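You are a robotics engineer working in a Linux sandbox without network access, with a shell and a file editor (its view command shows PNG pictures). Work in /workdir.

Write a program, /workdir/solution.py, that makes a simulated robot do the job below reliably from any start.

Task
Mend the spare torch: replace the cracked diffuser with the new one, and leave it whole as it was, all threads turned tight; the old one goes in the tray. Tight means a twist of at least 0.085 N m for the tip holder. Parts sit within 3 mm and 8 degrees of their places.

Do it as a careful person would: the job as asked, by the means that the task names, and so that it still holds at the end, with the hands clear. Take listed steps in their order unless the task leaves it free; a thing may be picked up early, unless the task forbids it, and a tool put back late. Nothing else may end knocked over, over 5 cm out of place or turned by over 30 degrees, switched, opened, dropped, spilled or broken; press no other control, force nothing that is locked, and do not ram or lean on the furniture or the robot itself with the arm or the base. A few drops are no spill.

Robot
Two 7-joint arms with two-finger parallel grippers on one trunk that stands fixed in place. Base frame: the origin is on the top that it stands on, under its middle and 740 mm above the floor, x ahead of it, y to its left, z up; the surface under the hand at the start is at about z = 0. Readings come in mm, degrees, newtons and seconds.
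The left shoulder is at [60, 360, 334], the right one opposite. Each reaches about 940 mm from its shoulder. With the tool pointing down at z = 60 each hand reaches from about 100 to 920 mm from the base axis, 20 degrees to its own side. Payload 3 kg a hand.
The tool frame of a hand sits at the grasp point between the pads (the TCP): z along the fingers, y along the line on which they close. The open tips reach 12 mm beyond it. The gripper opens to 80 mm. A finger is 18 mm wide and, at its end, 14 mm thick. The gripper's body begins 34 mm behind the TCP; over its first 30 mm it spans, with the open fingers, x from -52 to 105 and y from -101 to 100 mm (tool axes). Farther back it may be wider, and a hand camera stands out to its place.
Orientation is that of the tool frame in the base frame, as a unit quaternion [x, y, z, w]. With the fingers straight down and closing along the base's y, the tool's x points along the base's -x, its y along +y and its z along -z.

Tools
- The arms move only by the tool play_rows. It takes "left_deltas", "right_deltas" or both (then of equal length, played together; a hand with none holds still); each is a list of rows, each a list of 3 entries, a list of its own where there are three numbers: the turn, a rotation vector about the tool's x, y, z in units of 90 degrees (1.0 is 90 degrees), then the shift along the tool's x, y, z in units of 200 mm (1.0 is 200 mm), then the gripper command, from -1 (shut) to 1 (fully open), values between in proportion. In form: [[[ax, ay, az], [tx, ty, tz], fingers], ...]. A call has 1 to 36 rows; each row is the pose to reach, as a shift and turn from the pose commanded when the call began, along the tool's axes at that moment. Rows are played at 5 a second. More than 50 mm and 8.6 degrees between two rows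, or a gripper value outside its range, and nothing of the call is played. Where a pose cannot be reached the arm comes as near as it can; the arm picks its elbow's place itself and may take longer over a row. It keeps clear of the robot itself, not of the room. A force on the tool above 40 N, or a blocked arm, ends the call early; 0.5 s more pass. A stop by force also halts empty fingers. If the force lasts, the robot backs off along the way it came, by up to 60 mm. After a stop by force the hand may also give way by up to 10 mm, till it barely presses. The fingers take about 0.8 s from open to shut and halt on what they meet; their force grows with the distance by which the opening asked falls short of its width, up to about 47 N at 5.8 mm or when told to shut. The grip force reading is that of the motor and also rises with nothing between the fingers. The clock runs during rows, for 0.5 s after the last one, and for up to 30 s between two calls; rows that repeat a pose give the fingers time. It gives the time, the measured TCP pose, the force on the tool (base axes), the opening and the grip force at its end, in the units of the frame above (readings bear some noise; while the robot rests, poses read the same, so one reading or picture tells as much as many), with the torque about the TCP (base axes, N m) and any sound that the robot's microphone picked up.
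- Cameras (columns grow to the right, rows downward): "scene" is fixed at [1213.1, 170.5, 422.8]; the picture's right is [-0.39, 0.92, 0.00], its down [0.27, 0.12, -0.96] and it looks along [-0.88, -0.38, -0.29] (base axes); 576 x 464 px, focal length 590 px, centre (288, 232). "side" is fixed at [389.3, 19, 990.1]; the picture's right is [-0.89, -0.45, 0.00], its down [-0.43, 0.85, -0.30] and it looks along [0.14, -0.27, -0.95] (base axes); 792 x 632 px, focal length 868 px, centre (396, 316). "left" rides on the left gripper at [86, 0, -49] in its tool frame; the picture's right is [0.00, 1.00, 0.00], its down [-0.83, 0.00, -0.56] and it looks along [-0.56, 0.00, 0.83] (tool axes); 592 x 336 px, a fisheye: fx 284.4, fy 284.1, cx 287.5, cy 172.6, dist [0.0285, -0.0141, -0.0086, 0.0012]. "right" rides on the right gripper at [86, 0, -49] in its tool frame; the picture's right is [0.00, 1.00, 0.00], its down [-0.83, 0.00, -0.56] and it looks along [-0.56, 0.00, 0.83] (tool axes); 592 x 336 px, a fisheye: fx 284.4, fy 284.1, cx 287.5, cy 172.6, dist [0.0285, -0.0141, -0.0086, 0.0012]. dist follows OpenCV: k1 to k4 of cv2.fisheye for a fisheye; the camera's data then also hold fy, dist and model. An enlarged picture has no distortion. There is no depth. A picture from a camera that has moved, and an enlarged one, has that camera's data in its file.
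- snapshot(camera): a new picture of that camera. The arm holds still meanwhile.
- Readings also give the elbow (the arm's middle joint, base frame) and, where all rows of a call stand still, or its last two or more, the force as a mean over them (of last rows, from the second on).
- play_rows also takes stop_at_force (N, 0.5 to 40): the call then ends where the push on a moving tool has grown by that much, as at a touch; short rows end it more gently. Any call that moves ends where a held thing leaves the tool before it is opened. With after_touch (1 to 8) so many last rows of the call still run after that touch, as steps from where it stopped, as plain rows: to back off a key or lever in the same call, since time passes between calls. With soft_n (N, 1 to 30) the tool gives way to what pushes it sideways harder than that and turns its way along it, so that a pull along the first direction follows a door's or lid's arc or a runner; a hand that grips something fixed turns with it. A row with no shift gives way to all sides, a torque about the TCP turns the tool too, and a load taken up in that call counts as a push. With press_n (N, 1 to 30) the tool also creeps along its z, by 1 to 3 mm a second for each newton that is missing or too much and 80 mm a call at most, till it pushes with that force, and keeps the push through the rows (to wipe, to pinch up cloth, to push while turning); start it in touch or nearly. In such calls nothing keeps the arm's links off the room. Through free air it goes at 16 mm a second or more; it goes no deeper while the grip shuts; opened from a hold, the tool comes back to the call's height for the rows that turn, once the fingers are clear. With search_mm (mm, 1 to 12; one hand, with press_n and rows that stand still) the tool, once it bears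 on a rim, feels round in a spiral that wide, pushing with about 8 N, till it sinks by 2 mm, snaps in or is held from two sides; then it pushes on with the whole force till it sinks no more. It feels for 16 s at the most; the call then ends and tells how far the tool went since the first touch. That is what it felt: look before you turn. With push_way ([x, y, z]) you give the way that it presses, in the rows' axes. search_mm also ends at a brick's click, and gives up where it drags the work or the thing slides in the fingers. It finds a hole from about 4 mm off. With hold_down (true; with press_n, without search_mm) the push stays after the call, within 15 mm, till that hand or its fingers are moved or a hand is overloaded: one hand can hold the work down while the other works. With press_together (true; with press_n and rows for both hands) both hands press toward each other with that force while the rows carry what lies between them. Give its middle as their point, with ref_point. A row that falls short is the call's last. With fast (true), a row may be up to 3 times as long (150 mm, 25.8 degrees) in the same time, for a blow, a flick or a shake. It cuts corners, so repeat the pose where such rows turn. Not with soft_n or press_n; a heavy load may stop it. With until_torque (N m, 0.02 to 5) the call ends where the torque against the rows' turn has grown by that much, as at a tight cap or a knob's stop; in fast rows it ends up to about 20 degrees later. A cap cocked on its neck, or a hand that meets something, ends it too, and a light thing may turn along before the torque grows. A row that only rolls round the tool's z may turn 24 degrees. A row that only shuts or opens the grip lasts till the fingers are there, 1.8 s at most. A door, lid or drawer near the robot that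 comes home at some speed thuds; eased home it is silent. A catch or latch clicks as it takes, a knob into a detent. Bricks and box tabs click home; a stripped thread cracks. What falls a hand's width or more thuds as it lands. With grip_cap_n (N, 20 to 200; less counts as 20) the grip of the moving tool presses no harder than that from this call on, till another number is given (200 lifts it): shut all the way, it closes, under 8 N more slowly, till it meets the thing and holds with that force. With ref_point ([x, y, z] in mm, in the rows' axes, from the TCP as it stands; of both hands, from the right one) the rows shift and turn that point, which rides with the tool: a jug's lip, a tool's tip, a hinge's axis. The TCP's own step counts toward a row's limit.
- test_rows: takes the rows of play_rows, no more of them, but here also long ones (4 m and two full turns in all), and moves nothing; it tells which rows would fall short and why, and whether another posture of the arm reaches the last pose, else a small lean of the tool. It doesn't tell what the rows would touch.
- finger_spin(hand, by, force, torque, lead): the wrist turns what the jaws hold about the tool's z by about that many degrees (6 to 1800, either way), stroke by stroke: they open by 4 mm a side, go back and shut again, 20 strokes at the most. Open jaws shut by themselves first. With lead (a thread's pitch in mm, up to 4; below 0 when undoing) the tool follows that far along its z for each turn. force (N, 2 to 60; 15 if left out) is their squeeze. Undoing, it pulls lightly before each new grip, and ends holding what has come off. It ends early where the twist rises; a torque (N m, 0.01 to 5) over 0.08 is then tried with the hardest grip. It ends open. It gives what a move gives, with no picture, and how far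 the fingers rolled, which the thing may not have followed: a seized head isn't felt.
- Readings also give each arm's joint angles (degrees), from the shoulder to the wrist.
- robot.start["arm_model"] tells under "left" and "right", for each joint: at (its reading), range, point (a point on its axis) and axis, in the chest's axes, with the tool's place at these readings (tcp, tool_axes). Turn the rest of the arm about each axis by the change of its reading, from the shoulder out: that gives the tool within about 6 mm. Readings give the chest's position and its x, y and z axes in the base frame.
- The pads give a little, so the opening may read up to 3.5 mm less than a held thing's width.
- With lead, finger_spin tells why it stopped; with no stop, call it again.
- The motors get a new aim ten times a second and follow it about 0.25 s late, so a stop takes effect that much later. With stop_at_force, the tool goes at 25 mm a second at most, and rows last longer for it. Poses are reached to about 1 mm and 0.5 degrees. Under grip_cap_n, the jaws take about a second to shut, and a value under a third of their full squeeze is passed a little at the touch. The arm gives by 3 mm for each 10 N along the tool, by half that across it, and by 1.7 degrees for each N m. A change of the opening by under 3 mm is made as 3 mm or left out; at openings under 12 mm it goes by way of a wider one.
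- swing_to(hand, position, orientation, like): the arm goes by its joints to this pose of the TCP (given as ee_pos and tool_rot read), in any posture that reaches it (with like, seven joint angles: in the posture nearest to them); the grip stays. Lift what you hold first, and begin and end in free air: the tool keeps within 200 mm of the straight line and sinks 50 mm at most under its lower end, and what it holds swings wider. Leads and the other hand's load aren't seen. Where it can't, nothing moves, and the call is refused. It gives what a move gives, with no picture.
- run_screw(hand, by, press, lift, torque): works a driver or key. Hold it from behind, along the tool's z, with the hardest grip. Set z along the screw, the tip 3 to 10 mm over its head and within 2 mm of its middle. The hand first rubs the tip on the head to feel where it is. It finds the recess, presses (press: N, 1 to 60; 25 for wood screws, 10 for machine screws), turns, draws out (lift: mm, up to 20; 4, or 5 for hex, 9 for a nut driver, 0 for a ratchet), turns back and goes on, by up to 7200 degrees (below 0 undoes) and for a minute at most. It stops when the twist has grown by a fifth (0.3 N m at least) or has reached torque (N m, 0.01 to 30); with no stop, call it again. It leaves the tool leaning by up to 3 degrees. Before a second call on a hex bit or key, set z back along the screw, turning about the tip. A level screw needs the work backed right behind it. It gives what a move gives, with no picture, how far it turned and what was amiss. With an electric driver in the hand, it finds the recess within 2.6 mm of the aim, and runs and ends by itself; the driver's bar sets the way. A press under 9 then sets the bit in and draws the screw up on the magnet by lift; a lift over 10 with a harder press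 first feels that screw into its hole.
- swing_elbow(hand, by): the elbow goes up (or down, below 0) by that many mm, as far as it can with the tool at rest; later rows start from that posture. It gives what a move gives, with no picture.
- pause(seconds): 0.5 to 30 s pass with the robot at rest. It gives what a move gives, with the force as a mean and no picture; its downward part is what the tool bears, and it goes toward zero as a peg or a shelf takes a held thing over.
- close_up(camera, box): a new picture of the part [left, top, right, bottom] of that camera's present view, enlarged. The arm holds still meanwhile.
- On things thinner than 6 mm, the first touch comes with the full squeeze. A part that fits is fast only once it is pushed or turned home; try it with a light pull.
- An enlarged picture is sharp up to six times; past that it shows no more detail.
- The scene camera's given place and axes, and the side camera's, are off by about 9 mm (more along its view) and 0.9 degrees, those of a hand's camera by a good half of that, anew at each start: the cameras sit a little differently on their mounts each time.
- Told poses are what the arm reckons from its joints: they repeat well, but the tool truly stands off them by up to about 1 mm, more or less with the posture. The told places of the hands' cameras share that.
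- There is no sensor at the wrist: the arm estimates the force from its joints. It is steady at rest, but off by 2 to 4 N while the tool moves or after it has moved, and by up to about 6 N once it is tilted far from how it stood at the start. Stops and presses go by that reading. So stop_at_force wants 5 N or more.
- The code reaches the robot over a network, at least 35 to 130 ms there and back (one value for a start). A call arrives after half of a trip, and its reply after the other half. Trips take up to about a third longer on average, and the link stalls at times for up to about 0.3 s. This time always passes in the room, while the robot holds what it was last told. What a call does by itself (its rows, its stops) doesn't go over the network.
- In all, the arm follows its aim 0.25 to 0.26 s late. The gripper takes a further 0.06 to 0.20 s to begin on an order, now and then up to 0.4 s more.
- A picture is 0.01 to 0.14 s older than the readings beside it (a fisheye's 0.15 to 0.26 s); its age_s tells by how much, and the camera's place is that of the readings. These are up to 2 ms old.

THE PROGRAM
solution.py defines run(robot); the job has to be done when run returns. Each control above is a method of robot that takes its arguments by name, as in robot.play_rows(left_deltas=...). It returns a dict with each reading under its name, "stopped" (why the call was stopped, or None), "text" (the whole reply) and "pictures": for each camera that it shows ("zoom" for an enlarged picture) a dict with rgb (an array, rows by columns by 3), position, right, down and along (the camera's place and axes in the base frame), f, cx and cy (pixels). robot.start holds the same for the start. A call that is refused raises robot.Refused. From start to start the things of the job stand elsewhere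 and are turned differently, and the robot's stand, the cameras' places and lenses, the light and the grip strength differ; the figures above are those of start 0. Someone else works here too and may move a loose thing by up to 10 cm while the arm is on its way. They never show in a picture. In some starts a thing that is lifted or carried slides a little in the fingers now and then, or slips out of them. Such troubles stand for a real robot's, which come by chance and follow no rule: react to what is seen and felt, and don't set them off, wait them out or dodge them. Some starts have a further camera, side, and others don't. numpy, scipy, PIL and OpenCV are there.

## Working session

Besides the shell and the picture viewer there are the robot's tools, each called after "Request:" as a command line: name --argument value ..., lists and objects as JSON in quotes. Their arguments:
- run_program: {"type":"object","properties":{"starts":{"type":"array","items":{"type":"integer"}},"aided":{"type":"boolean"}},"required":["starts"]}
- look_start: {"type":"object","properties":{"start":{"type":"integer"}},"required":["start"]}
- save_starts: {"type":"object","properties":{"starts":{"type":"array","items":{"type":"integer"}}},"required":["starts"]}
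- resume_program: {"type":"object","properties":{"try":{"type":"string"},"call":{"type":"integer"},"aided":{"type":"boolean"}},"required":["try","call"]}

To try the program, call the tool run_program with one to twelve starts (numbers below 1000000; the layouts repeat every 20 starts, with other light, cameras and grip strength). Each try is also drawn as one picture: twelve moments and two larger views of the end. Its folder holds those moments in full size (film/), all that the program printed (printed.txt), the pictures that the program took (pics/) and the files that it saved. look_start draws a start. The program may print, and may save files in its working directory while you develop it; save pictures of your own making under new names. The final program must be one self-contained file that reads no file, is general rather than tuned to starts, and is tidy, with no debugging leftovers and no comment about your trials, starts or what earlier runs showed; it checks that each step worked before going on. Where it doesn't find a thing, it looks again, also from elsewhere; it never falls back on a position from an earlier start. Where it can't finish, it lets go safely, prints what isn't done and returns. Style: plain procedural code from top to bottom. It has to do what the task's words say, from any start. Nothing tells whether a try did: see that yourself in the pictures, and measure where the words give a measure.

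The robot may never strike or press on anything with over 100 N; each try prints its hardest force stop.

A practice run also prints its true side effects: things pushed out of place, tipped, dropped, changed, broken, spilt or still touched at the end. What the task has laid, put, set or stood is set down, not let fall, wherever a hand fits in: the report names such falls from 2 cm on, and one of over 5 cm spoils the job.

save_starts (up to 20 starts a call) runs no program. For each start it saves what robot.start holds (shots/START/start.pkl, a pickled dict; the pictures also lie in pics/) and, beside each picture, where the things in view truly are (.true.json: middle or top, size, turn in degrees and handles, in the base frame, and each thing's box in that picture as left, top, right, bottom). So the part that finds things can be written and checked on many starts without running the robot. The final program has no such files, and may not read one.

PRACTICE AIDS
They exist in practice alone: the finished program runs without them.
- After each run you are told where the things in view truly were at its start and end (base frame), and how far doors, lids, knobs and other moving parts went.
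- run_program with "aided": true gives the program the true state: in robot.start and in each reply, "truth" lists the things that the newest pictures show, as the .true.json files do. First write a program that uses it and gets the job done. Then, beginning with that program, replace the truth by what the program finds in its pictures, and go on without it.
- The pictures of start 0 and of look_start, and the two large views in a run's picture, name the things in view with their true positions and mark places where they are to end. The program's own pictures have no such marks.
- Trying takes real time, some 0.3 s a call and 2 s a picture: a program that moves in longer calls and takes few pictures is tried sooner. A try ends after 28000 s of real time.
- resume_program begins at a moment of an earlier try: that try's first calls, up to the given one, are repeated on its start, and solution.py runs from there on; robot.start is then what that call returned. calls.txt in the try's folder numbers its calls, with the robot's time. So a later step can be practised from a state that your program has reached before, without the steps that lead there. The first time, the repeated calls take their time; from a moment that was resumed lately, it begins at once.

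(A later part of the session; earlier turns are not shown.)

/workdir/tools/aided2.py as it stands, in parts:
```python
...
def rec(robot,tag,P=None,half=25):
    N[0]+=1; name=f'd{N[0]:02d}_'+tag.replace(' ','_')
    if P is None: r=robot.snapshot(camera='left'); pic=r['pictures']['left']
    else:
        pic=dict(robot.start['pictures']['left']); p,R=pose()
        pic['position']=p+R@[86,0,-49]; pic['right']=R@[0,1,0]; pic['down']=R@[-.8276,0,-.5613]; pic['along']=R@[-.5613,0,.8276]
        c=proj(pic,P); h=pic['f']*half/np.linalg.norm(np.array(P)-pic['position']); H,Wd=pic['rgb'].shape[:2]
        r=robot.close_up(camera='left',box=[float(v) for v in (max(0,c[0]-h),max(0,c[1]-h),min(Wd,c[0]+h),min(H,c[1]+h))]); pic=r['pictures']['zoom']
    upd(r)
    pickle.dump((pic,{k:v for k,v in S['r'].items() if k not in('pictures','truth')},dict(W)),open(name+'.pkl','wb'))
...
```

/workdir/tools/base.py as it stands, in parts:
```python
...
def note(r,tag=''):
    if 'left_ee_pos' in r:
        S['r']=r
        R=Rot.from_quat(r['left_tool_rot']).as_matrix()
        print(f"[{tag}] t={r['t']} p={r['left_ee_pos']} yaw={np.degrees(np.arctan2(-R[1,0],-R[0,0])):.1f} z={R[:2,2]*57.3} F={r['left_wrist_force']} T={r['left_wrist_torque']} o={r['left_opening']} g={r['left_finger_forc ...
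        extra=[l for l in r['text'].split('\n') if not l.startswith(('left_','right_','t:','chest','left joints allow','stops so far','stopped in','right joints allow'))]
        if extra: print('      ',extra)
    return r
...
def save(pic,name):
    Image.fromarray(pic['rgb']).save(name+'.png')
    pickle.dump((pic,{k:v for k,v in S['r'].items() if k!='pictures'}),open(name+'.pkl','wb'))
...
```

```bash
cd /workdir && ls runs && ls runs/012_start1 && cat shots/0/pics/*scene*.true.json | head -c 5000; ls shots/0 shots/0/pics
```

```text
002_start4
003_start4
004_start4
005_start4
006_start4
007_start4
008_start4
009_start4
010_start0
011_start0
012_start1
012_start10
012_start2
012_start3
012_start4
012_start5
012_start6
012_start7
012_start8
012_start9
calls.txt
d01_survey.pkl
d02_survey.pkl
d03_survey.pkl
d04_survey.pkl
d05_cal.pkl
d06_cal.pkl
d07_cal.pkl
d08_cal.pkl
d09_cal.pkl
d10_cal.pkl
d11_cal.pkl
d12_cal.pkl
d13_gas_nozzle_grip.pkl
d14_gas_nozzle_lifted.pkl
d15_gas_nozzle_carried.pkl
d16_gas_nozzle_put.pkl
d17_bare_holder.pkl
d18_tip_holder_lifted.pkl
d19_tip_holder_carried.pkl
d20_tip_holder_put.pkl
d21_bare_old.pkl
d22_cracked_diffuser_grip.pkl
d23_cracked_diffuser_lifted.pkl
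d24_cracked_diffuser_carried.pkl
d25_cracked_diffuser_put.pkl
d26_diffuser_hover.pkl
d27_diffuser_near.pkl
d28_diffuser_open.pkl
d29_diffuser_grip.pkl
d30_diffuser_lifted.pkl
d31_diffuser_carried.pkl
d32_bare_new.pkl
d33_tip_holder_hover.pkl
d34_tip_holder_near.pkl
d35_tip_holder_open.pkl
d36_tip_holder_grip.pkl
d37_tip_holder_lifted.pkl
d38_tip_holder_carried.pkl
d39_tip_holder_on_stud.pkl
d40_screwed.pkl
d41_gas_nozzle_hover.pkl
d42_gas_nozzle_near.pkl
d43_gas_nozzle_open.pkl
d44_gas_nozzle_grip.pkl
d45_gas_nozzle_lifted.pkl
d46_gas_nozzle_carried.pkl
d47_gas_nozzle_on.pkl
d48_end.pkl
d49_end.pkl
film
film.png
pics
printed.txt
solution.py
{"time_s": 0.0, "things": [{"name": "diffuser", "centre": [311.0, -105.0, 12.0], "size": [18.0, 18.0, 24.0], "yaw": 180.0, "tilt": 0, "foot_top_z": [0.0, 24.0], "box": [339, 301, 350, 318]}, {"name": "tip holder", "centre": [425.0, -190.0, 116.0], "size": [14.0, 16.0, 40.0], "yaw": -180.0, "tilt": 0, "foot_top_z": [96.0, 136.0]}, {"name": "gas nozzle", "centre": [425.0, -190.0, 96.0], "size": [25.0, 25.0, 84.0], "yaw": -180.0, "tilt": 0, "foot_top_z": [54.0, 138.0], "box": [263, 250, 279, 306]}, {"name": "scrap tray", "top": [655.0, -140.0, 4.0], "size": [104.0, 79.0], "yaw": -180.0}, {"name": "leaflet", "centre": [535.0, -474.0, 133.0], "size": [420.0, 193.0, 265.0], "yaw": -178.0, "tilt": 0, "foot_top_z": [0.0, 265.0], "box": [0, 146, 199, 411]}, {"name": "tray", "centre": [655.0, -140.0, 12.0], "size": [110.0, 85.0, 24.0], "yaw": -180.0, "tilt": 0, "foot_top_z": [0.0, 24.0], "box": [177, 374, 278, 451]}]}shots/0:
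pics
start.pkl

shots/0/pics:
000_left.json
000_left.png
000_left.true.json
000_right.json
000_right.png
000_right.true.json
000_scene.json
000_scene.png
000_scene.true.json
000_side.json
000_side.png
000_side.true.json
```

```bash
cd /workdir && cat tools/pm.py && python tools/pm.py /tmp/a.png 2 592 runs/012_start1/d0[1-4]*.pkl runs/012_start6/d0[1-4]*.pkl
```

```text
#!/usr/bin/env python3
import sys,pickle
from PIL import Image, ImageDraw
out=sys.argv[1]; cols=int(sys.argv[2]); sz=int(sys.argv[3]); fs=sys.argv[4:]
ims=[Image.fromarray(pickle.load(open(f,'rb'))[0]['rgb']) if f.endswith('pkl') else Image.open(f).convert('RGB') for f in fs]
ims=[i.resize((sz,int(i.height*sz/i.width)),Image.LANCZOS) for i in ims]
w=sz; h=max(i.height for i in ims)
rows=(len(ims)+cols-1)//cols
M=Image.new('RGB',(w*cols,h*rows))
for k,(i,f) in enumerate(zip(ims,fs)):
    M.paste(i,((k%cols)*w,(k//cols)*h))
    ImageDraw.Draw(M).text(((k%cols)*w+3,(k//cols)*h+3),'/'.join(f.split('/')[1:])[4:-4],fill=(255,255,0))
M.save(out)
```

View /workdir/start0/pics/000_scene.png

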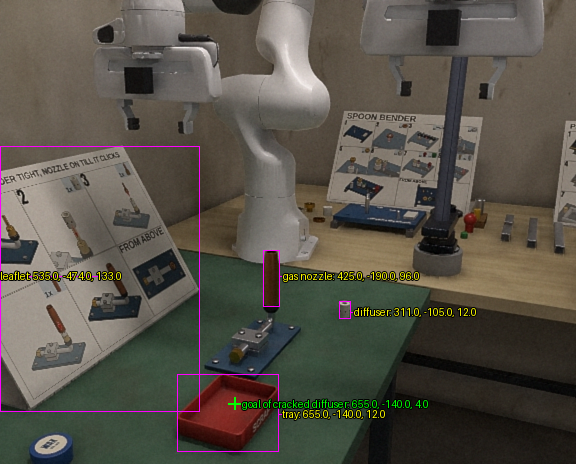

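View /tmp/a.png

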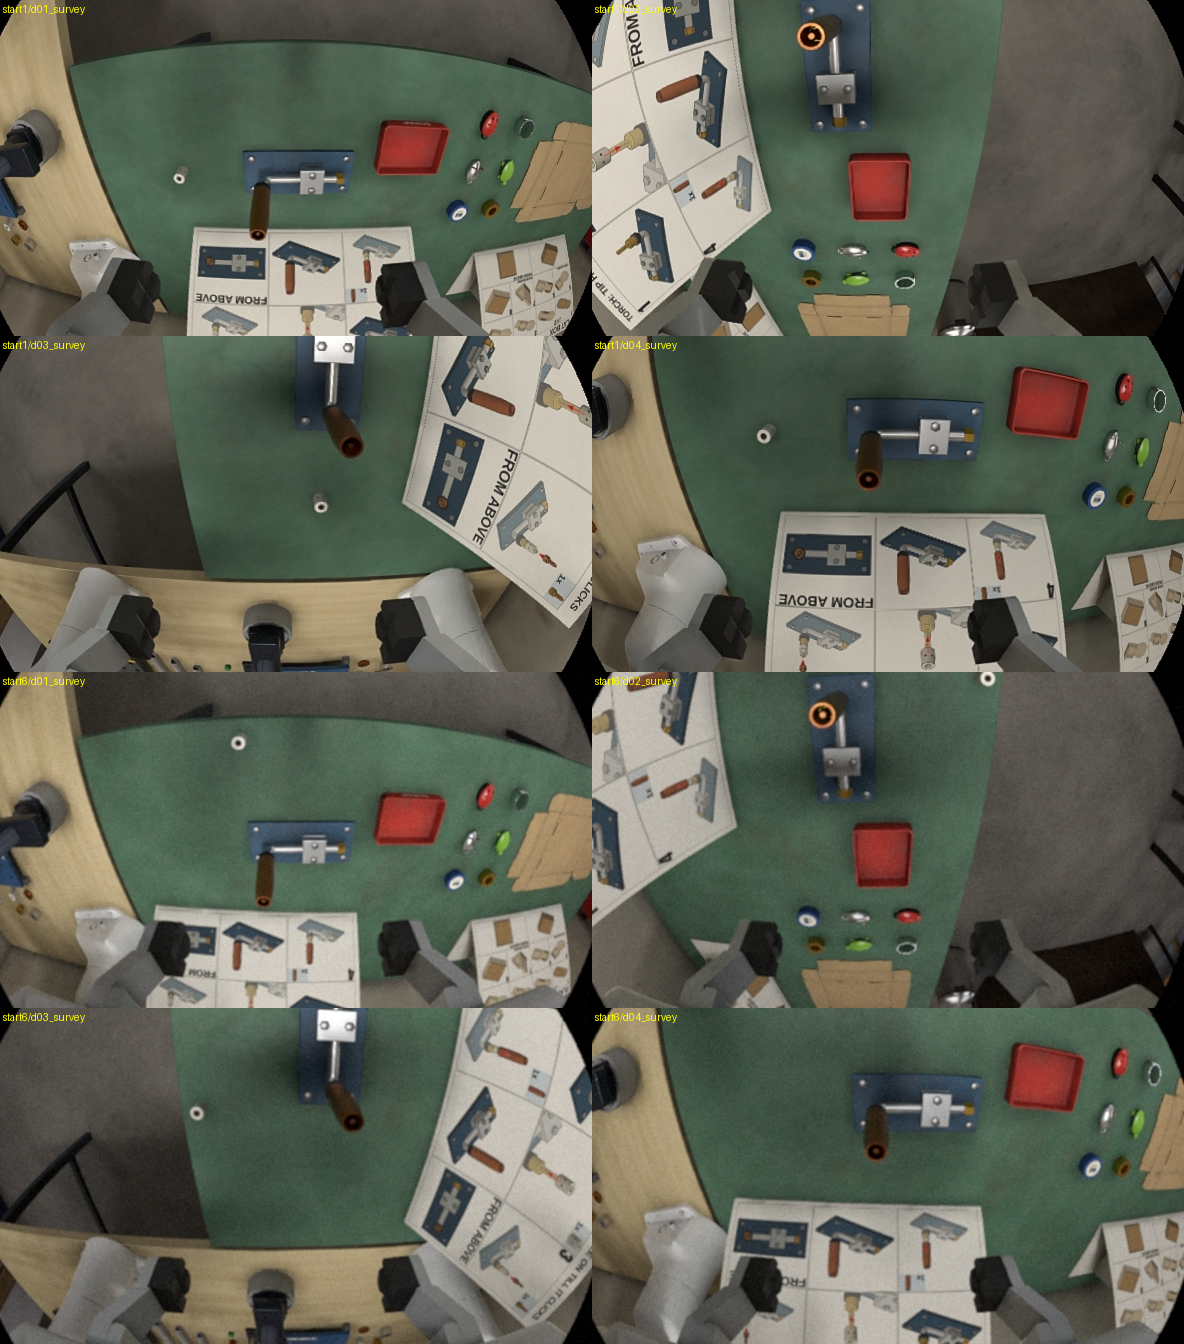

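```bash
cd /workdir && python tools/pm.py /tmp/a.png 6 250 runs/012_start1/d0[5-9]*.pkl runs/012_start1/d1[0-9]*.pkl runs/012_start1/d2[1-4]*.pkl runs/012_start1/d2[7-9]*.pkl runs/012_start1/d3[0-2]*.pkl runs/012_start1/d3[4-9]*.pkl runs/012_start1/d40*.pkl runs/012_start1/d4[2-4]*.pkl runs/012_start1/d48*.pkl
```

```text
(no output)
```

View /tmp/a.png

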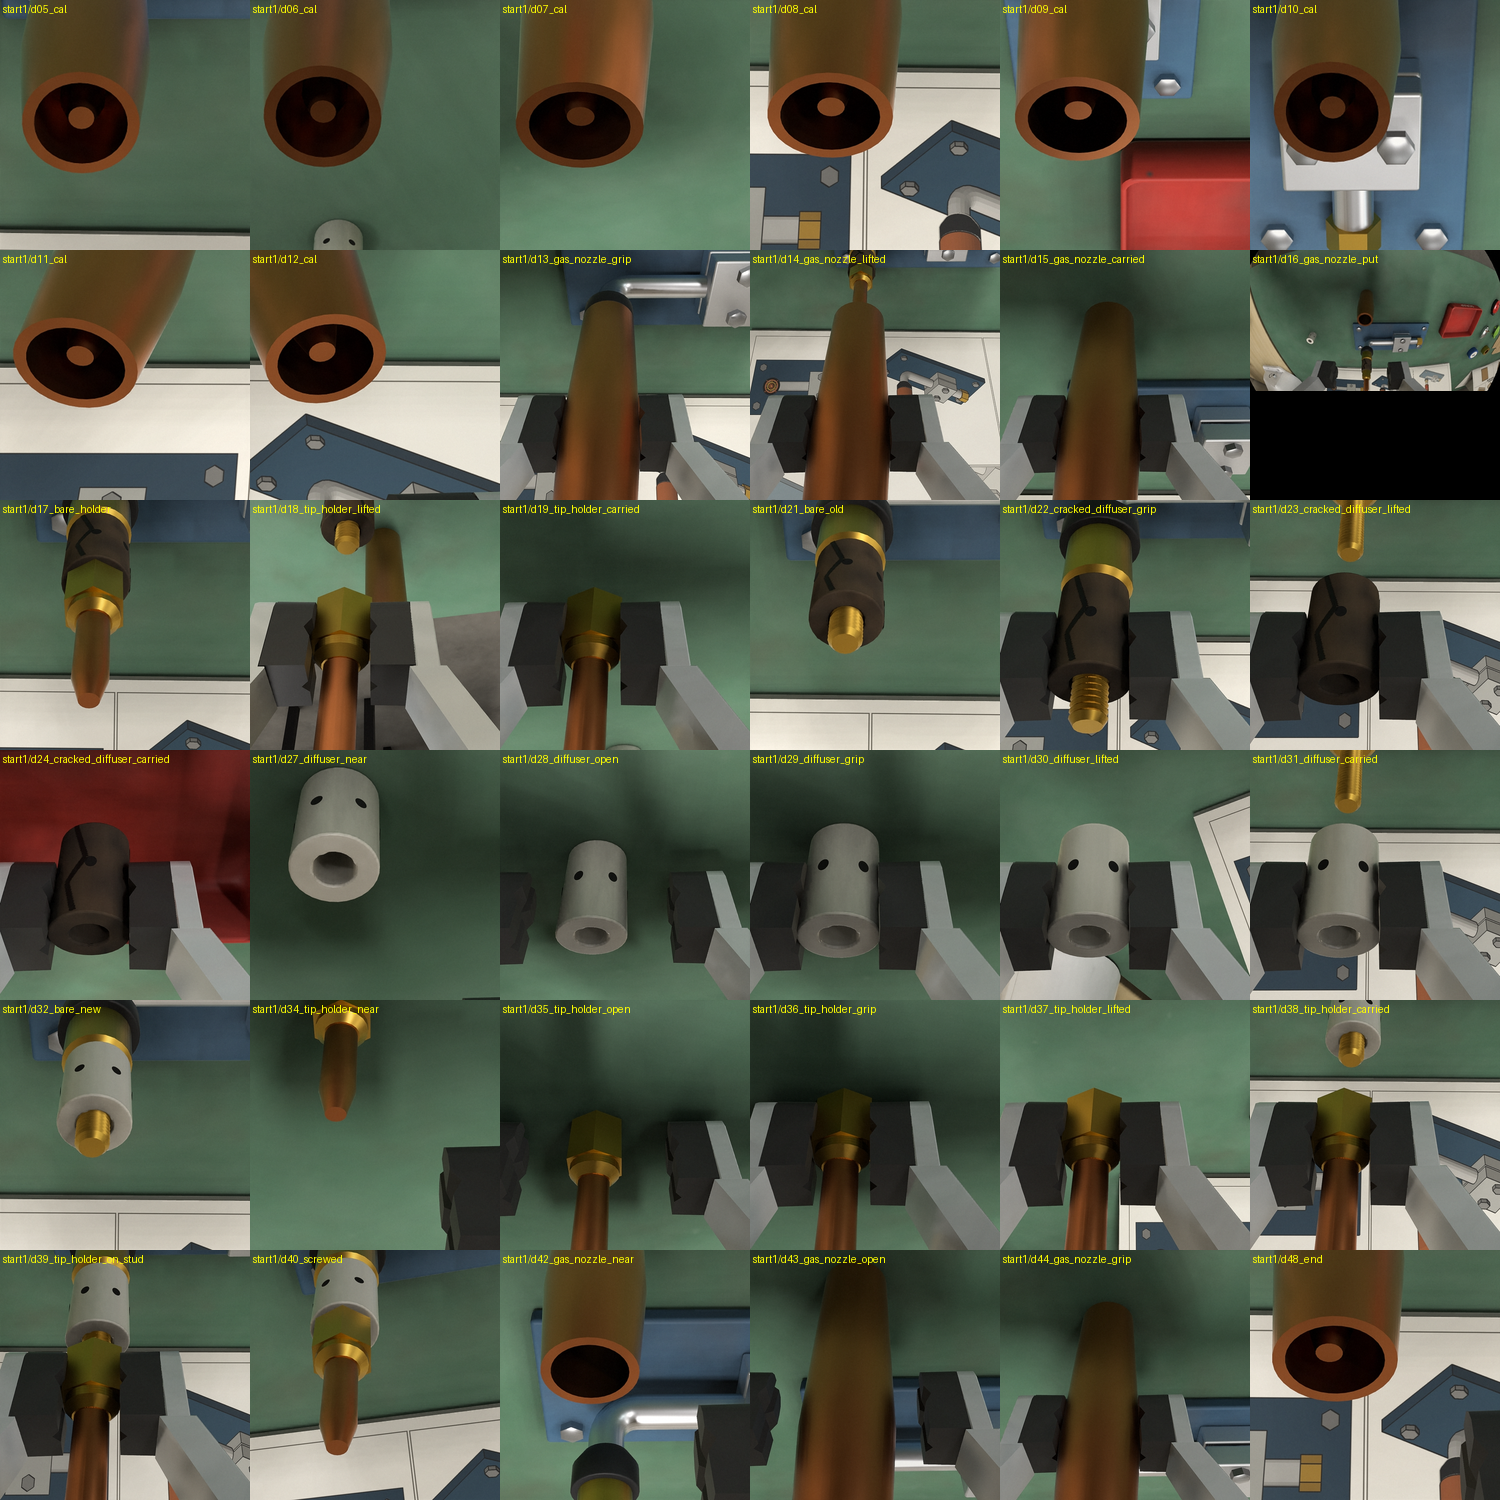

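```bash
cd /workdir && cat > /tmp/c.py <<'E'
import pickle,numpy as np,json,glob
np.set_printoptions(precision=2,suppress=True,linewidth=200)
for s in range(20):
    st=pickle.load(open(f'shots/{s}/start.pkl','rb'))
    o=[]
    for cam in ('left','right'):
        im=st['pictures'][cam]['rgb'].astype(float)+1
        l=np.log(im); g=l[...,1]-np.maximum(l[...,0],l[...,2])
        m=(g>0.12)&(im[...,1]>30)
        o.append((int(m.sum()),np.median(im[m],0) if m.sum()>50 else None, np.median(l[m]-l[m][:,1:2],0)[[0,2]] if m.sum()>50 else None))
    tr={}
    for f in glob.glob(f'shots/{s}/pics/*.true.json'):
        for t in json.load(open(f))['things']: tr[t['name']]=t
    T=np.array(tr['gas nozzle']['centre'][:2])
    print(s,o[0],o[1][2],'T',T,'D',np.array(tr['diffuser']['centre'][:2])-T,'L',np.array(tr['leaflet']['centre'][:2])-T,tr['leaflet']['yaw'],st['left_ee_pos'],st['right_ee_pos'])
E
python /tmp/c.py
```

```text
0 (42800, array([ 85., 105.,  82.]), array([-0.21, -0.24])) [-0.24 -0.2 ] T [ 425. -190.] D [-114.   85.] L [ 110. -284.] -178.0 [481.9, 56.9, 392.4] [464.0, -357.1, 327.4]
1 (42096, array([75., 97., 78.]), array([-0.26, -0.22])) [-0.26 -0.18] T [425. -90.] D [-133.    3.] L [  70. -223.] 179.0 [567.7, 125.6, 416.3] [543.6, -315.5, 411.4]
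2 (50838, array([69., 86., 66.]), array([-0.22, -0.26])) [-0.23 -0.27] T [425. -90.] D [-51.  65.] L [  -4. -280.] -175.0 [673.9, 148.4, 345.0] [542.5, -268.9, 330.6]
3 (56383, array([66., 85., 70.]), array([-0.26, -0.2 ])) [-0.24 -0.2 ] T [425. -40.] D [  84. -188.] L [  86. -339.] 175.0 [649.0, 157.2, 334.8] [455.2, -291.1, 380.5]
4 (46487, array([67., 91., 74.]), array([-0.3, -0.2])) [-0.27 -0.2 ] T [425. -90.] D [ 10. -77.] L [  97. -264.] 163.0 [592.2, 181.2, 348.4] [494.6, -280.1, 330.4]
5 (48386, array([68., 90., 73.]), array([-0.28, -0.21])) [-0.25 -0.18] T [425. -90.] D [-31. 102.] L [ -67. -170.] 177.0 [625.5, 154.2, 388.4] [492.1, -321.2, 342.3]
6 (43852, array([72., 95., 77.]), array([-0.27, -0.21])) [-0.23 -0.22] T [425. -90.] D [-33. 171.] L [ -38. -263.] 177.0 [565.9, 213.8, 381.8] [543.0, -348.7, 379.2]
7 (44131, array([64., 84., 65.]), array([-0.27, -0.26])) [-0.28 -0.18] T [425. -90.] D [-60. -48.] L [ 154. -323.] 180.0 [635.5, 163.2, 399.4] [516.3, -316.2, 319.1]
8 (54390, array([ 83., 108.,  88.]), array([-0.27, -0.2 ])) [-0.25 -0.19] T [425. -40.] D [11. 75.] L [  58. -290.] 168.0 [547.5, 160.2, 333.6] [581.8, -246.2, 316.2]
9 (45037, array([65., 85., 68.]), array([-0.28, -0.23])) [-0.24 -0.23] T [475. -40.] D [ -1. 149.] L [ -57. -203.] -167.0 [494.1, 206.8, 343.6] [531.2, -206.2, 317.7]
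10 (36064, array([73., 95., 77.]), array([-0.28, -0.22])) [-0.25 -0.24] T [475. -40.] D [-52.  95.] L [ 109. -189.] -179.0 [558.6, 163.8, 388.8] [470.8, -270.2, 379.0]
11 (49309, array([67., 87., 71.]), array([-0.26, -0.21])) [-0.22 -0.21] T [425. -40.] D [-74.  84.] L [ -17. -250.] 172.0 [565.9, 168.6, 389.8] [607.0, -250.5, 366.1]
12 (42213, array([63., 79., 62.]), array([-0.23, -0.23])) [-0.25 -0.19] T [425. -90.] D [  40. -118.] L [  88. -273.] -177.0 [508.3, 127.5, 414.6] [541.2, -360.8, 341.2]
13 (46295, array([76., 99., 82.]), array([-0.26, -0.19])) [-0.25 -0.18] T [425. -90.] D [ 17. 147.] L [ -44. -232.] 169.0 [493.0, 150.4, 388.0] [553.3, -366.3, 346.8]
14 (43739, array([ 85., 106.,  81.]), array([-0.22, -0.26])) [-0.24 -0.2 ] T [425. -90.] D [-87.  12.] L [  38. -336.] -168.0 [670.7, 180.9, 410.8] [563.7, -338.0, 318.5]
15 (38034, array([77., 97., 75.]), array([-0.23, -0.26])) [-0.26 -0.22] T [ 425. -140.] D [-85.  14.] L [  96. -206.] -178.0 [480.3, 70.6, 412.3] [482.8, -331.2, 418.8]
16 (50190, array([ 79., 103.,  82.]), array([-0.26, -0.22])) [-0.25 -0.18] T [425. -90.] D [-52. -60.] L [ -12. -294.] -170.0 [573.7, 112.2, 399.7] [528.3, -298.8, 401.3]
17 (43073, array([ 83., 104.,  82.]), array([-0.23, -0.24])) [-0.24 -0.2 ] T [425. -90.] D [-155.   86.] L [ -14. -252.] 175.0 [509.5, 169.0, 411.0] [522.3, -267.0, 362.1]
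18 (55673, array([71., 91., 73.]), array([-0.25, -0.22])) [-0.21 -0.21] T [ 425. -190.] D [160. 160.] L [  19. -316.] -176.0 [569.6, 35.9, 317.4] [413.0, -390.5, 368.6]
19 (44601, array([ 81., 103.,  81.]), array([-0.24, -0.23])) [-0.22 -0.26] T [475. -40.] D [-171.  -55.] L [  94. -242.] 178.0 [562.2, 169.3, 338.0] [622.8, -315.0, 333.9]
```

```bash
mkdir -p /workdir/src && cd /workdir && cat > src/a_head.py <<'E'
import itertools

import cv2
import numpy as np
from scipy.optimize import least_squares
from scipy.spatial.transform import Rotation

E
cat > src/b_fit.py <<'E'
def unit(v):
    return v / np.maximum(np.linalg.norm(v, axis=-1, keepdims=True), 1e-9)


def turn(degrees):
    """Rotation matrices from rotation vectors given in degrees."""
    return Rotation.from_rotvec(np.radians(degrees)).as_matrix()


def project(view, points):
    """Pixel positions of points given in the base frame."""
    x, y, z = np.moveaxis((points - view['eye']) @ view['axes'], -1, 0)
    if view['dist'] is None:
        scale = 1 / np.maximum(z, 1e-3)
    else:
        radius = np.hypot(x, y) + 1e-9
        angle = np.minimum(np.arctan2(radius, z), 1.4)
        scale = angle * np.polyval([*view['dist'][::-1], 1], angle ** 2) / radius
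    return np.stack([x * scale, y * scale], -1) * view['focal'] + view['centre']


def sample(image, pixels):
    """Interpolated image values at the pixels, and which of these lie in the picture."""
    height, width = image.shape[:2]
    flat = pixels.reshape(-1, 2).astype(np.float32)
    padded = np.resize(flat, (len(flat) // 1024 + 1, 1024, 2))
    values = cv2.remap(image, padded, None, cv2.INTER_LINEAR, borderMode=cv2.BORDER_REPLICATE)
    values = values.reshape(-1, *image.shape[2:])[:len(flat)]
    inside = ((pixels >= 1) & (pixels <= [width - 2, height - 2])).all(-1)
    return values.reshape(pixels.shape[:-1] + image.shape[2:]), inside


def ramp(value, low, high):
    return np.clip((value - low) / (high - low), 0, 1)


def colour_map(rgb, colour):
    """How much each pixel looks like the named colour, from 0 to 1."""
    r, g, b = np.moveaxis(np.log(cv2.GaussianBlur(rgb.astype(np.float32), (0, 0), 0.8) + 3), -1, 0)
    if colour == 'mat':
        return ramp(g - np.maximum(r, b), 0.05, 0.13) * ramp(g - b, 0.75, 0.6)
    if colour == 'blue':
        return ramp(b - r, 0.25, 0.4) * ramp(b - g, 0.0, 0.1)
    if colour == 'red':
        return ramp(r - g, 0.7, 0.9) * ramp(g - b, 0.45, 0.3)
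    if colour == 'copper':
        return ramp(r - b, 0.3, 0.6) * ramp(g - b, 0.1, 0.3) * ramp(r - g, -0.25, -0.1)
    if colour == 'brown':
        return ramp(r - g, -0.02, 0.08) * ramp(r - g, 0.6, 0.45) * ramp(g, 4.8, 4.5)
    return ramp(abs(r - g), 0.18, 0.1) * ramp(abs(b - g), 0.28, 0.18) * ramp(g, 3.8, 4.15)


def round_part(profile, bores, hex_height=0):
    """Edge samples of a turned part: its flanks, its rims and the edges of a hexagonal foot.

    profile holds (height, radius) from the bottom up, bores the (bottom, top) bore radii.
    A fixed edge is a point, its tangent, its outward way and the normals of its two faces.
    """
    up = np.array([0., 0., 1.])
    flanks, fixed = [], []
    for (h0, r0), (h1, r1) in zip(profile, profile[1:]):
        for share in (np.arange(int((h1 - h0) / 1.5)) + 0.5) / max(int((h1 - h0) / 1.5), 1):
            flanks += [(h0 + share * (h1 - h0), r0 + share * (r1 - r0), (r1 - r0) / (h1 - h0), side)
                       for side in (-1, 1)]
    ends = [(profile[-1], bores[1], up)] + [(profile[0], bores[0], -up)] * (not hex_height)
    for (height, radius), bore, face in ends:
        for angle in np.linspace(0, 360, int(4 * radius), endpoint=False):
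            out, along = turn(angle * up)[:, :2].T
            fixed.append((radius * out + height * up, along, out + face, out, face))
            if bore:
                fixed.append((bore * out + height * up, along, face - out, face, face))
    for angle in range(0, 360, 60) if hex_height else ():
        out, along = turn(angle * up)[:, :2].T
        beside, half = turn((angle + 60) * up)[:, 0], profile[0][1]
        for share in np.linspace(0.12, 0.88, 6):
            fixed.append((half * (out + (2 * share - 1) * along / 3 ** 0.5), along, out - up, out, -up))
            fixed.append((half * (out + along / 3 ** 0.5) + share * hex_height * up, up,
                          out + beside, out, beside))
    return {'flanks': np.array(flanks).T, 'fixed': np.array(fixed).transpose(1, 0, 2)}


def outline(part, feet, frames, eye):
    """Edge points, their outward normals and their visibility for many poses of a part."""
    eyes = np.einsum('nij,ni->nj', frames, eye - feet)
    height, radius, slope, side = SHAPES[part]['flanks']
    cosine = (radius + slope * (eyes[:, 2:] - height)) / (np.hypot(eyes[:, :1], eyes[:, 1:2]) + 1e-6)
    angle = np.arctan2(eyes[:, 1:2], eyes[:, :1]) + side * np.arccos(np.clip(cosine, -1, 1))
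    x, y, one = np.cos(angle), np.sin(angle), np.ones_like(angle)
    spots, tangents, outward, face_a, face_b = SHAPES[part]['fixed']
    rays = eyes[:, None] - spots
    across = np.cross(tangents, rays)
    across *= np.sign((across * outward).sum(-1, keepdims=True))
    points = np.concatenate([np.stack([radius * x, radius * y, height * one], -1), spots + 0 * rays], 1)
    normals = unit(np.concatenate([np.stack([x, y, -slope * one], -1), across], 1))
    facing = np.maximum((unit(rays) * face_a).sum(-1), (unit(rays) * face_b).sum(-1)) > 0.1
    back = frames.transpose(0, 2, 1)
    return points @ back + feet[:, None], normals @ back, np.concatenate([abs(cosine) < 0.95, facing], 1)


def displaced(part, pose, axes, steps):
    """The pose, shifted along and turned about the given axes through the part's middle."""
    foot, frame = pose
    half = PARTS[part]['length'] / 2
    frames = turn(steps[:, 3:] @ axes.T) @ frame
    return foot + half * frame[:, 2] + steps[:, :3] @ axes.T - half * frames[:, :, 2], frames


def smoothed(view, part, blur):
    """Log colours, blurred by so many mm, with the likeness to the part as a fourth channel."""
    layers = np.dstack([np.log(view['rgb'].astype(np.float32) + 10),
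                        colour_map(view['rgb'], PARTS[part]['colour'])])
    return cv2.GaussianBlur(layers, (0, 0), max(blur * view['pixels_per_mm'], 0.6))


def edge_support(inner, outer):
    contrast = np.linalg.norm(inner[..., :3] - outer[..., :3], axis=-1)
    return contrast / (contrast + 0.15) * (0.15 + 0.85 * inner[..., 3])


def coarse_poses(part, view, pose, axes, spans, count=4):
    """The best distinct poses on a grid within the spans (three shifts, three turns)."""
    pitch = np.array([1.5] * 3 + [min(8, 300 / PARTS[part]['length'])] * 3)
    ranges = [np.arange(-(span // gap), span // gap + 1) * gap for span, gap in zip(spans, pitch)]
    steps = np.array(list(itertools.product(*ranges)))
    image = smoothed(view, part, 0.6)
    scores = []
    for chunk in np.array_split(steps, len(steps) // 1500 + 1):
        points, normals, visible = outline(part, *displaced(part, pose, axes, chunk), view['eye'])
        inner, inside = sample(image, project(view, points - normals))
        outer, _ = sample(image, project(view, points + normals))
        scores.append(((edge_support(inner, outer) - 0.2) * visible * inside).sum(1))
    best = []
    for step in steps[np.argsort(-np.concatenate(scores))[:200]]:
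        if len(best) < count and all(abs((step - other) / pitch).max() > 1.5 for other in best):
            best.append(step)
    feet, frames = displaced(part, pose, axes, np.array(best))
    return list(zip(feet, frames))


def edge_offsets(part, view, image, pose, reach):
    """For each visible edge point: its index, normal, distance to the picture's edge, and strength."""
    points, normals, visible = (a[0] for a in outline(part, pose[0][None], pose[1][None], view['eye']))
    offsets = np.arange(-reach - 0.3, reach + 0.31, 0.05)
    values, inside = sample(image, project(view, points[:, None] + offsets[:, None] * normals[:, None]))
    offsets = offsets[6:-6]
    slope = np.linalg.norm(values[:, 8:-4, :3] - values[:, 4:-8, :3], axis=-1)
    support = edge_support(values[:, :-12], values[:, 12:])
    best = np.argmax(np.sqrt(slope) * support * (1 - 0.5 * (offsets / reach) ** 2), 1)
    index = np.flatnonzero(visible & inside.all(1))
    return index, points[index], normals[index], offsets[best[index]], support[index, best[index]]


def refine_pose(part, views, images, pose, axes, freedom):
    """Draws the model's edges onto the pictures' edges. Gives the pose and the share that matched."""
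    for reach in (1.6, 1.6, 1.2, 0.8, 0.5, 0.5):
        middle = pose[0] + PARTS[part]['length'] / 2 * pose[1][:, 2]
        found = [edge_offsets(part, view, image, pose, reach)[1:] for view, image in zip(views, images)]
        points, normals, offsets, support = (np.concatenate(column) for column in zip(*found))
        if len(points) < 20:
            return pose, 0.0
        slopes = np.hstack([normals @ axes, np.radians(np.cross(points - middle, normals) @ axes)]) * freedom
        step, weights = np.zeros(6), support
        for _ in range(6):
            step = np.linalg.solve(slopes.T * weights @ slopes + 0.02 * np.eye(6), slopes.T * weights @ offsets)
            misses = offsets - slopes @ step
            weights = support / (1 + (misses / (0.25 * reach)) ** 2)
        feet, frames = displaced(part, pose, axes, (step * freedom)[None])
        pose = feet[0], frames[0]
    return pose, float(np.mean((abs(misses) < 0.25) & (support > 0.3)))


def fit_part(part, views, pose, axes, spans, freedom):
    """Searches round the pose in the first view, then refines in all. Gives pose and match."""
    images = [smoothed(view, part, 0.1) for view in views]
    fits = [refine_pose(part, views, images, start, axes, np.array(freedom, float))
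            for start in coarse_poses(part, views[0], pose, axes, spans)]
    return max(fits, key=lambda fit: fit[1])


PARTS = {
    'nozzle': {'length': 84, 'radius': 12.5, 'colour': 'copper'},
    'holder': {'length': 40, 'radius': 8, 'colour': 'copper'},
    'old': {'length': 24, 'radius': 9, 'colour': 'brown'},
    'new': {'length': 24, 'radius': 9, 'colour': 'white'},
}
SHAPES = {
    'nozzle': round_part([(0, 12.5), (60, 12.5), (84, 9.75)], (0, 8)),
    'holder': round_part([(12, 7), (14, 7), (17, 4), (33, 4), (40, 2.2)], (0, 0), hex_height=12),
    'old': round_part([(0, 9), (24, 9)], (4.5, 4.5)),
    'new': round_part([(0, 9), (24, 9)], (4.5, 4.5)),
}
E
cat > tools/off.py <<'E'
import pickle,glob,time,sys
exec(open('/workdir/src/a_head.py').read()+open('/workdir/src/b_fit.py').read())
from PIL import Image, ImageDraw
np.set_printoptions(precision=2,suppress=True,linewidth=200)
def load(run,n): return pickle.load(open(glob.glob(f'/workdir/runs/{run}/d{n:02d}_*')[0],'rb'))
def mkview(pic,r,mount=np.zeros(6),P=None):
    R=Rotation.from_quat(r['left_tool_rot']).as_matrix()
    ax=np.array([pic['right'],pic['down'],pic['along']],float).T
    v=dict(rgb=pic['rgb'],eye=np.array(pic['position'])+R@mount[:3],axes=turn(R@mount[3:])@ax,focal=np.array([pic['f'],pic.get('fy',pic['f'])]),centre=np.array([pic['cx'],pic['cy']]),dist=pic.get('dist') if pic.get('model')=='fisheye' else None,tool=(np.array(r['left_ee_pos']),R))
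    if P is not None: v['pixels_per_mm']=pic['f']/np.linalg.norm(P-v['eye'])
    return v
def draw(v,part,pose,txt=''):
    im=v['rgb'].copy()
    P,N,vis=outline(part,pose[0][None],pose[1][None],v['eye'])
    for u in project(v,P[0][vis[0]]): cv2.circle(im,(int(u[0]*16),int(u[1]*16)),24,(0,255,255),-1,cv2.LINE_AA,4)
    cv2.putText(im,txt,(3,22),0,0.7,(255,255,0),2)
    return im
def mont(ims,cols,sz,out='/tmp/a.png'):
    ims=[cv2.resize(i,(sz,int(i.shape[0]*sz/i.shape[1])),interpolation=cv2.INTER_AREA) for i in ims]
    h=max(i.shape[0] for i in ims); M=np.zeros((h*((len(ims)+cols-1)//cols),sz*cols,3),np.uint8)
    for k,i in enumerate(ims): M[k//cols*h:k//cols*h+i.shape[0],k%cols*sz:k%cols*sz+sz]=i
    Image.fromarray(M).save(out)
I3=np.eye(3)
E
cat > /tmp/t1.py <<'E'
exec(open('/workdir/tools/off.py').read())
ims=[]
for n in range(5,13):
    pic,r,W=load('012_start1',n); T=np.array(W['gas nozzle']['centre'][:2]+[54.])
    v=mkview(pic,r,P=T+[0,0,84]); t=time.time()
    pose,q=fit_part('nozzle',[v],(T,I3),I3,[9,9,6,0,0,0],[1,1,1,.3,.3,0])
    print(n,pose[0]+84*pose[1][:,2]-T,pose[1][:2,2]*57.3,q,time.time()-t,pic['rgb'].shape,pic['f'],pic['cx'],pic['cy'])
    ims.append(draw(v,'nozzle',pose))
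mont(ims[:4],2,592)
E
python /tmp/t1.py
```

```text
5 [-7.17  3.77 88.45] [-0.67  1.79] 0.6095890410958904 0.3905818462371826 (592, 592, 3) 2208.5 293.8 404.7
6 [ 4.06  9.53 88.11] [2.16 0.86] 0.6338028169014085 0.34868407249450684 (592, 592, 3) 2208.5 292.3 395.7
7 [ 4.18  7.73 89.21] [ 1.65 -0.56] 0.8050847457627118 0.3780386447906494 (592, 592, 3) 1529.3 305.2 -137.1
8 [-6.9   4.96 87.59] [0.98 1.3 ] 0.8782608695652174 0.3618168830871582 (592, 592, 3) 1513.3 302.3 -145.2
9 [-3.41 -6.99 87.73] [-1.2   0.39] 0.8793103448275862 0.36530399322509766 (592, 592, 3) 1509.9 292.4 -144.9
10 [-4.31 -6.45 87.76] [-0.46  0.28] 0.6296296296296297 0.36385035514831543 (592, 592, 3) 2208.5 297.3 400.2
11 [-7.39  4.74 87.7 ] [1.1  0.92] 0.860655737704918 0.28523921966552734 (592, 592, 3) 1674.8 858.9 5.5
12 [-8.56  5.26 87.67] [1.74 1.38] 0.91 0.3763906955718994 (592, 592, 3) 1674.8 -274.9 -0.6
```

View /tmp/a.png

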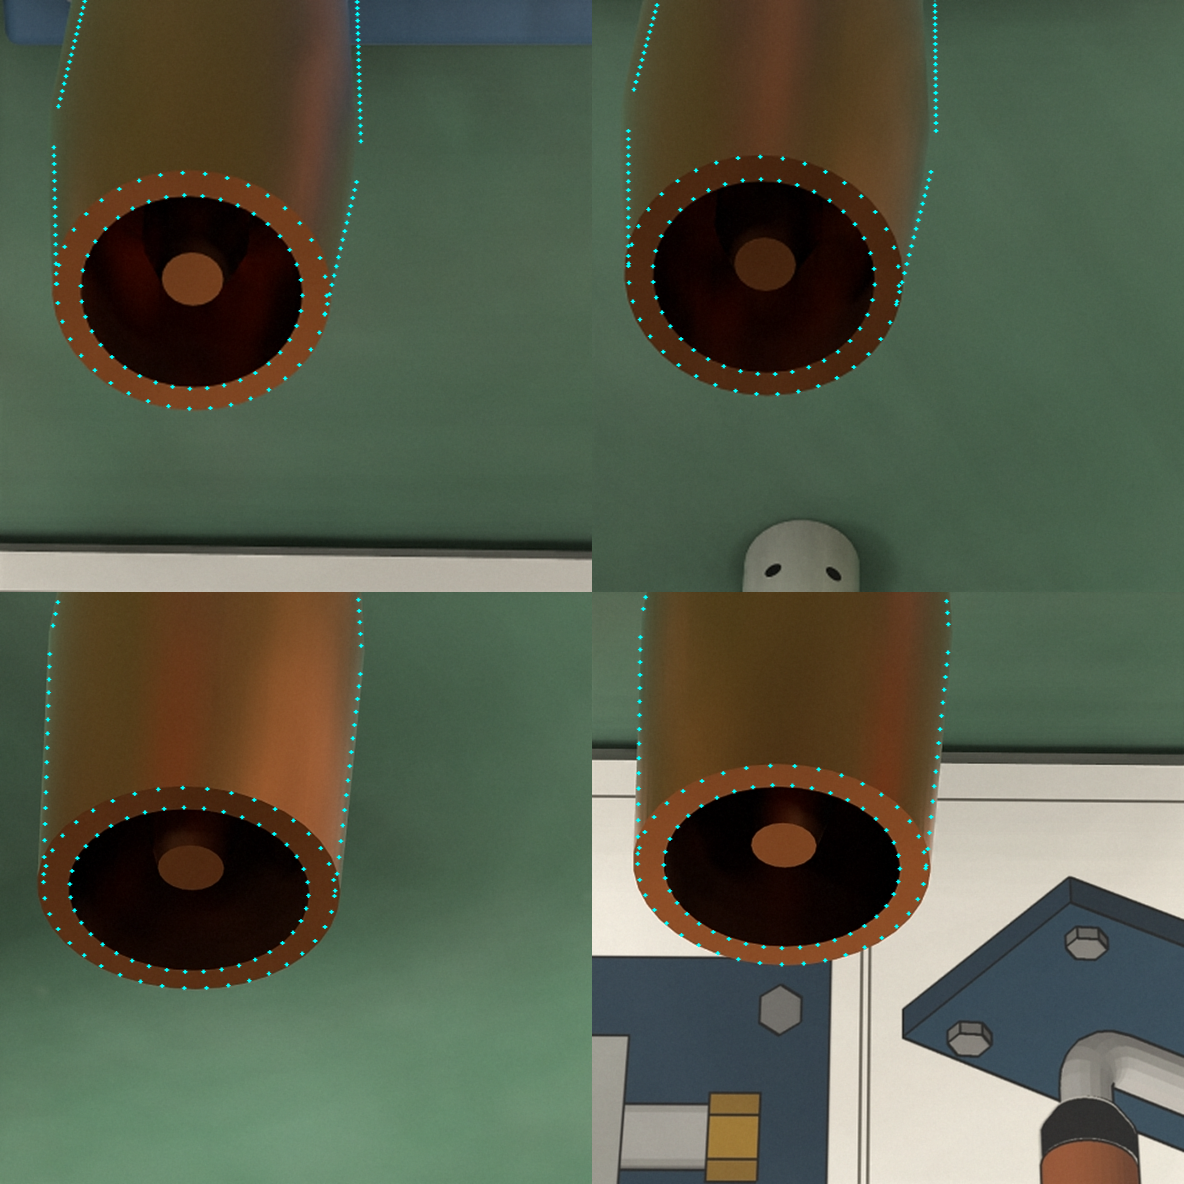

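```bash
cd /workdir && cat > /tmp/t2.py <<'E'
exec(open('/workdir/tools/off.py').read())
PARTS['mouth']=dict(length=1.6,radius=10,colour='copper')
SHAPES['mouth']=round_part([(0,9.93),(1.6,9.75)],(0,8)); SHAPES['mouth']['fixed']=SHAPES['mouth']['fixed'][:,:78]
out={}
for s in range(1,11):
  run=f'012_start{s}'; obs=[]
  for n in range(5,13):
    pic,r,W=load(run,n); T=np.array(W['gas nozzle']['centre'][:2]+[136.4])
    v=mkview(pic,r,P=T)
    pose,q=fit_part('mouth',[v],(T,I3),I3,[12,12,6,0,0,0],[1,1,1,.3,.3,0])
    idx,P,N,o,su=edge_offsets('mouth',v,smoothed(v,'mouth',.1),pose,.5)
    k=(idx>=2)&(su>.3); px=project(v,(P+o[:,None]*N)[k]); inner=(idx[k]-2)%2
    obs.append((pic,r,px,inner,q))
  def res(x):
    e=[]
    for pic,r,px,inner,q in obs:
        v=mkview(pic,r,x[:6]); d=np.c_[(px-v['centre'])/v['focal'],np.ones(len(px))]@v['axes'].T
        Q=v['eye']+d*((138-v['eye'][2])/d[:,2:])
        e.append(np.linalg.norm(Q[:,:2]-x[6:8],axis=1)-np.where(inner,x[9],x[8]))
    return np.concatenate(e)
  so=least_squares(res,np.r_[np.zeros(6),T[:2],9.75,8],loss='soft_l1',f_scale=.1)
  x=so.x; out[s]=x
  print(s,x[:6],x[6:8]-T[:2],x[8:],'rms',np.sqrt(np.mean(res(x)**2)),np.array([o[4] for o in obs]))
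pickle.dump(out,open('/workdir/tools/mounts.pkl','wb'))
E
python /tmp/t2.py
```

```text
1 [-1.07  6.1   3.74 -0.67 -0.88 -0.28] [-0.19  1.33] [10.22  8.15] rms 0.7423795921305747 [1. 1. 1. 1. 1. 1. 1. 1.]
2 [ 0.46  2.13  6.36  0.69 -1.11  0.55] [-0.86 -0.4 ] [9.96 7.92] rms 0.578391011199912 [1. 1. 1. 1. 1. 1. 1. 1.]
3 [ 1.93 -7.62 -8.55  0.12 -0.32  1.43] [-0.13  0.73] [10.03  7.99] rms 0.5754878668374188 [1. 1. 1. 1. 1. 1. 1. 1.]
4 [-5.97  0.63 -0.51  0.63  0.77  1.61] [-2.01 -0.23] [9.81 7.83] rms 0.7602084253378714 [1.   1.   1.   1.   0.97 1.   1.   1.  ]
5 [-3.06  5.57 -2.17  0.25 -0.31  0.63] [ 0.54 -0.32] [10.05  8.  ] rms 0.36283715463220956 [1. 1. 1. 1. 1. 1. 1. 1.]
6 [  7.36  -0.35 -10.26  -0.82  -0.78   0.18] [-1.34  1.28] [10.06  8.01] rms 0.5513114914544279 [1.   1.   1.   0.99 0.93 1.   1.   1.  ]
7 [-4.5  -2.55  6.07  0.23 -0.52  0.03] [-0.8  -0.09] [9.96 7.93] rms 0.3129601686999441 [1. 1. 1. 1. 1. 1. 1. 1.]
8 [ 2.49 -2.95  0.72 -0.62  0.03 -0.25] [0.3  0.48] [9.93 7.91] rms 0.3553878677143152 [1.   1.   1.   1.   0.99 1.   1.   1.  ]
9 [-4.07 -2.72 -6.52 -0.5   1.41 -1.16] [-0.58 -1.04] [9.9 7.9] rms 0.7156047564031254 [1. 1. 1. 1. 1. 1. 1. 1.]
10 [ 3.98 -1.45 -8.81  0.24  0.15  0.26] [ 0.42 -0.43] [9.95 7.92] rms 0.3281729766534142 [1.   1.   1.   1.   0.99 1.   1.   1.  ]
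```

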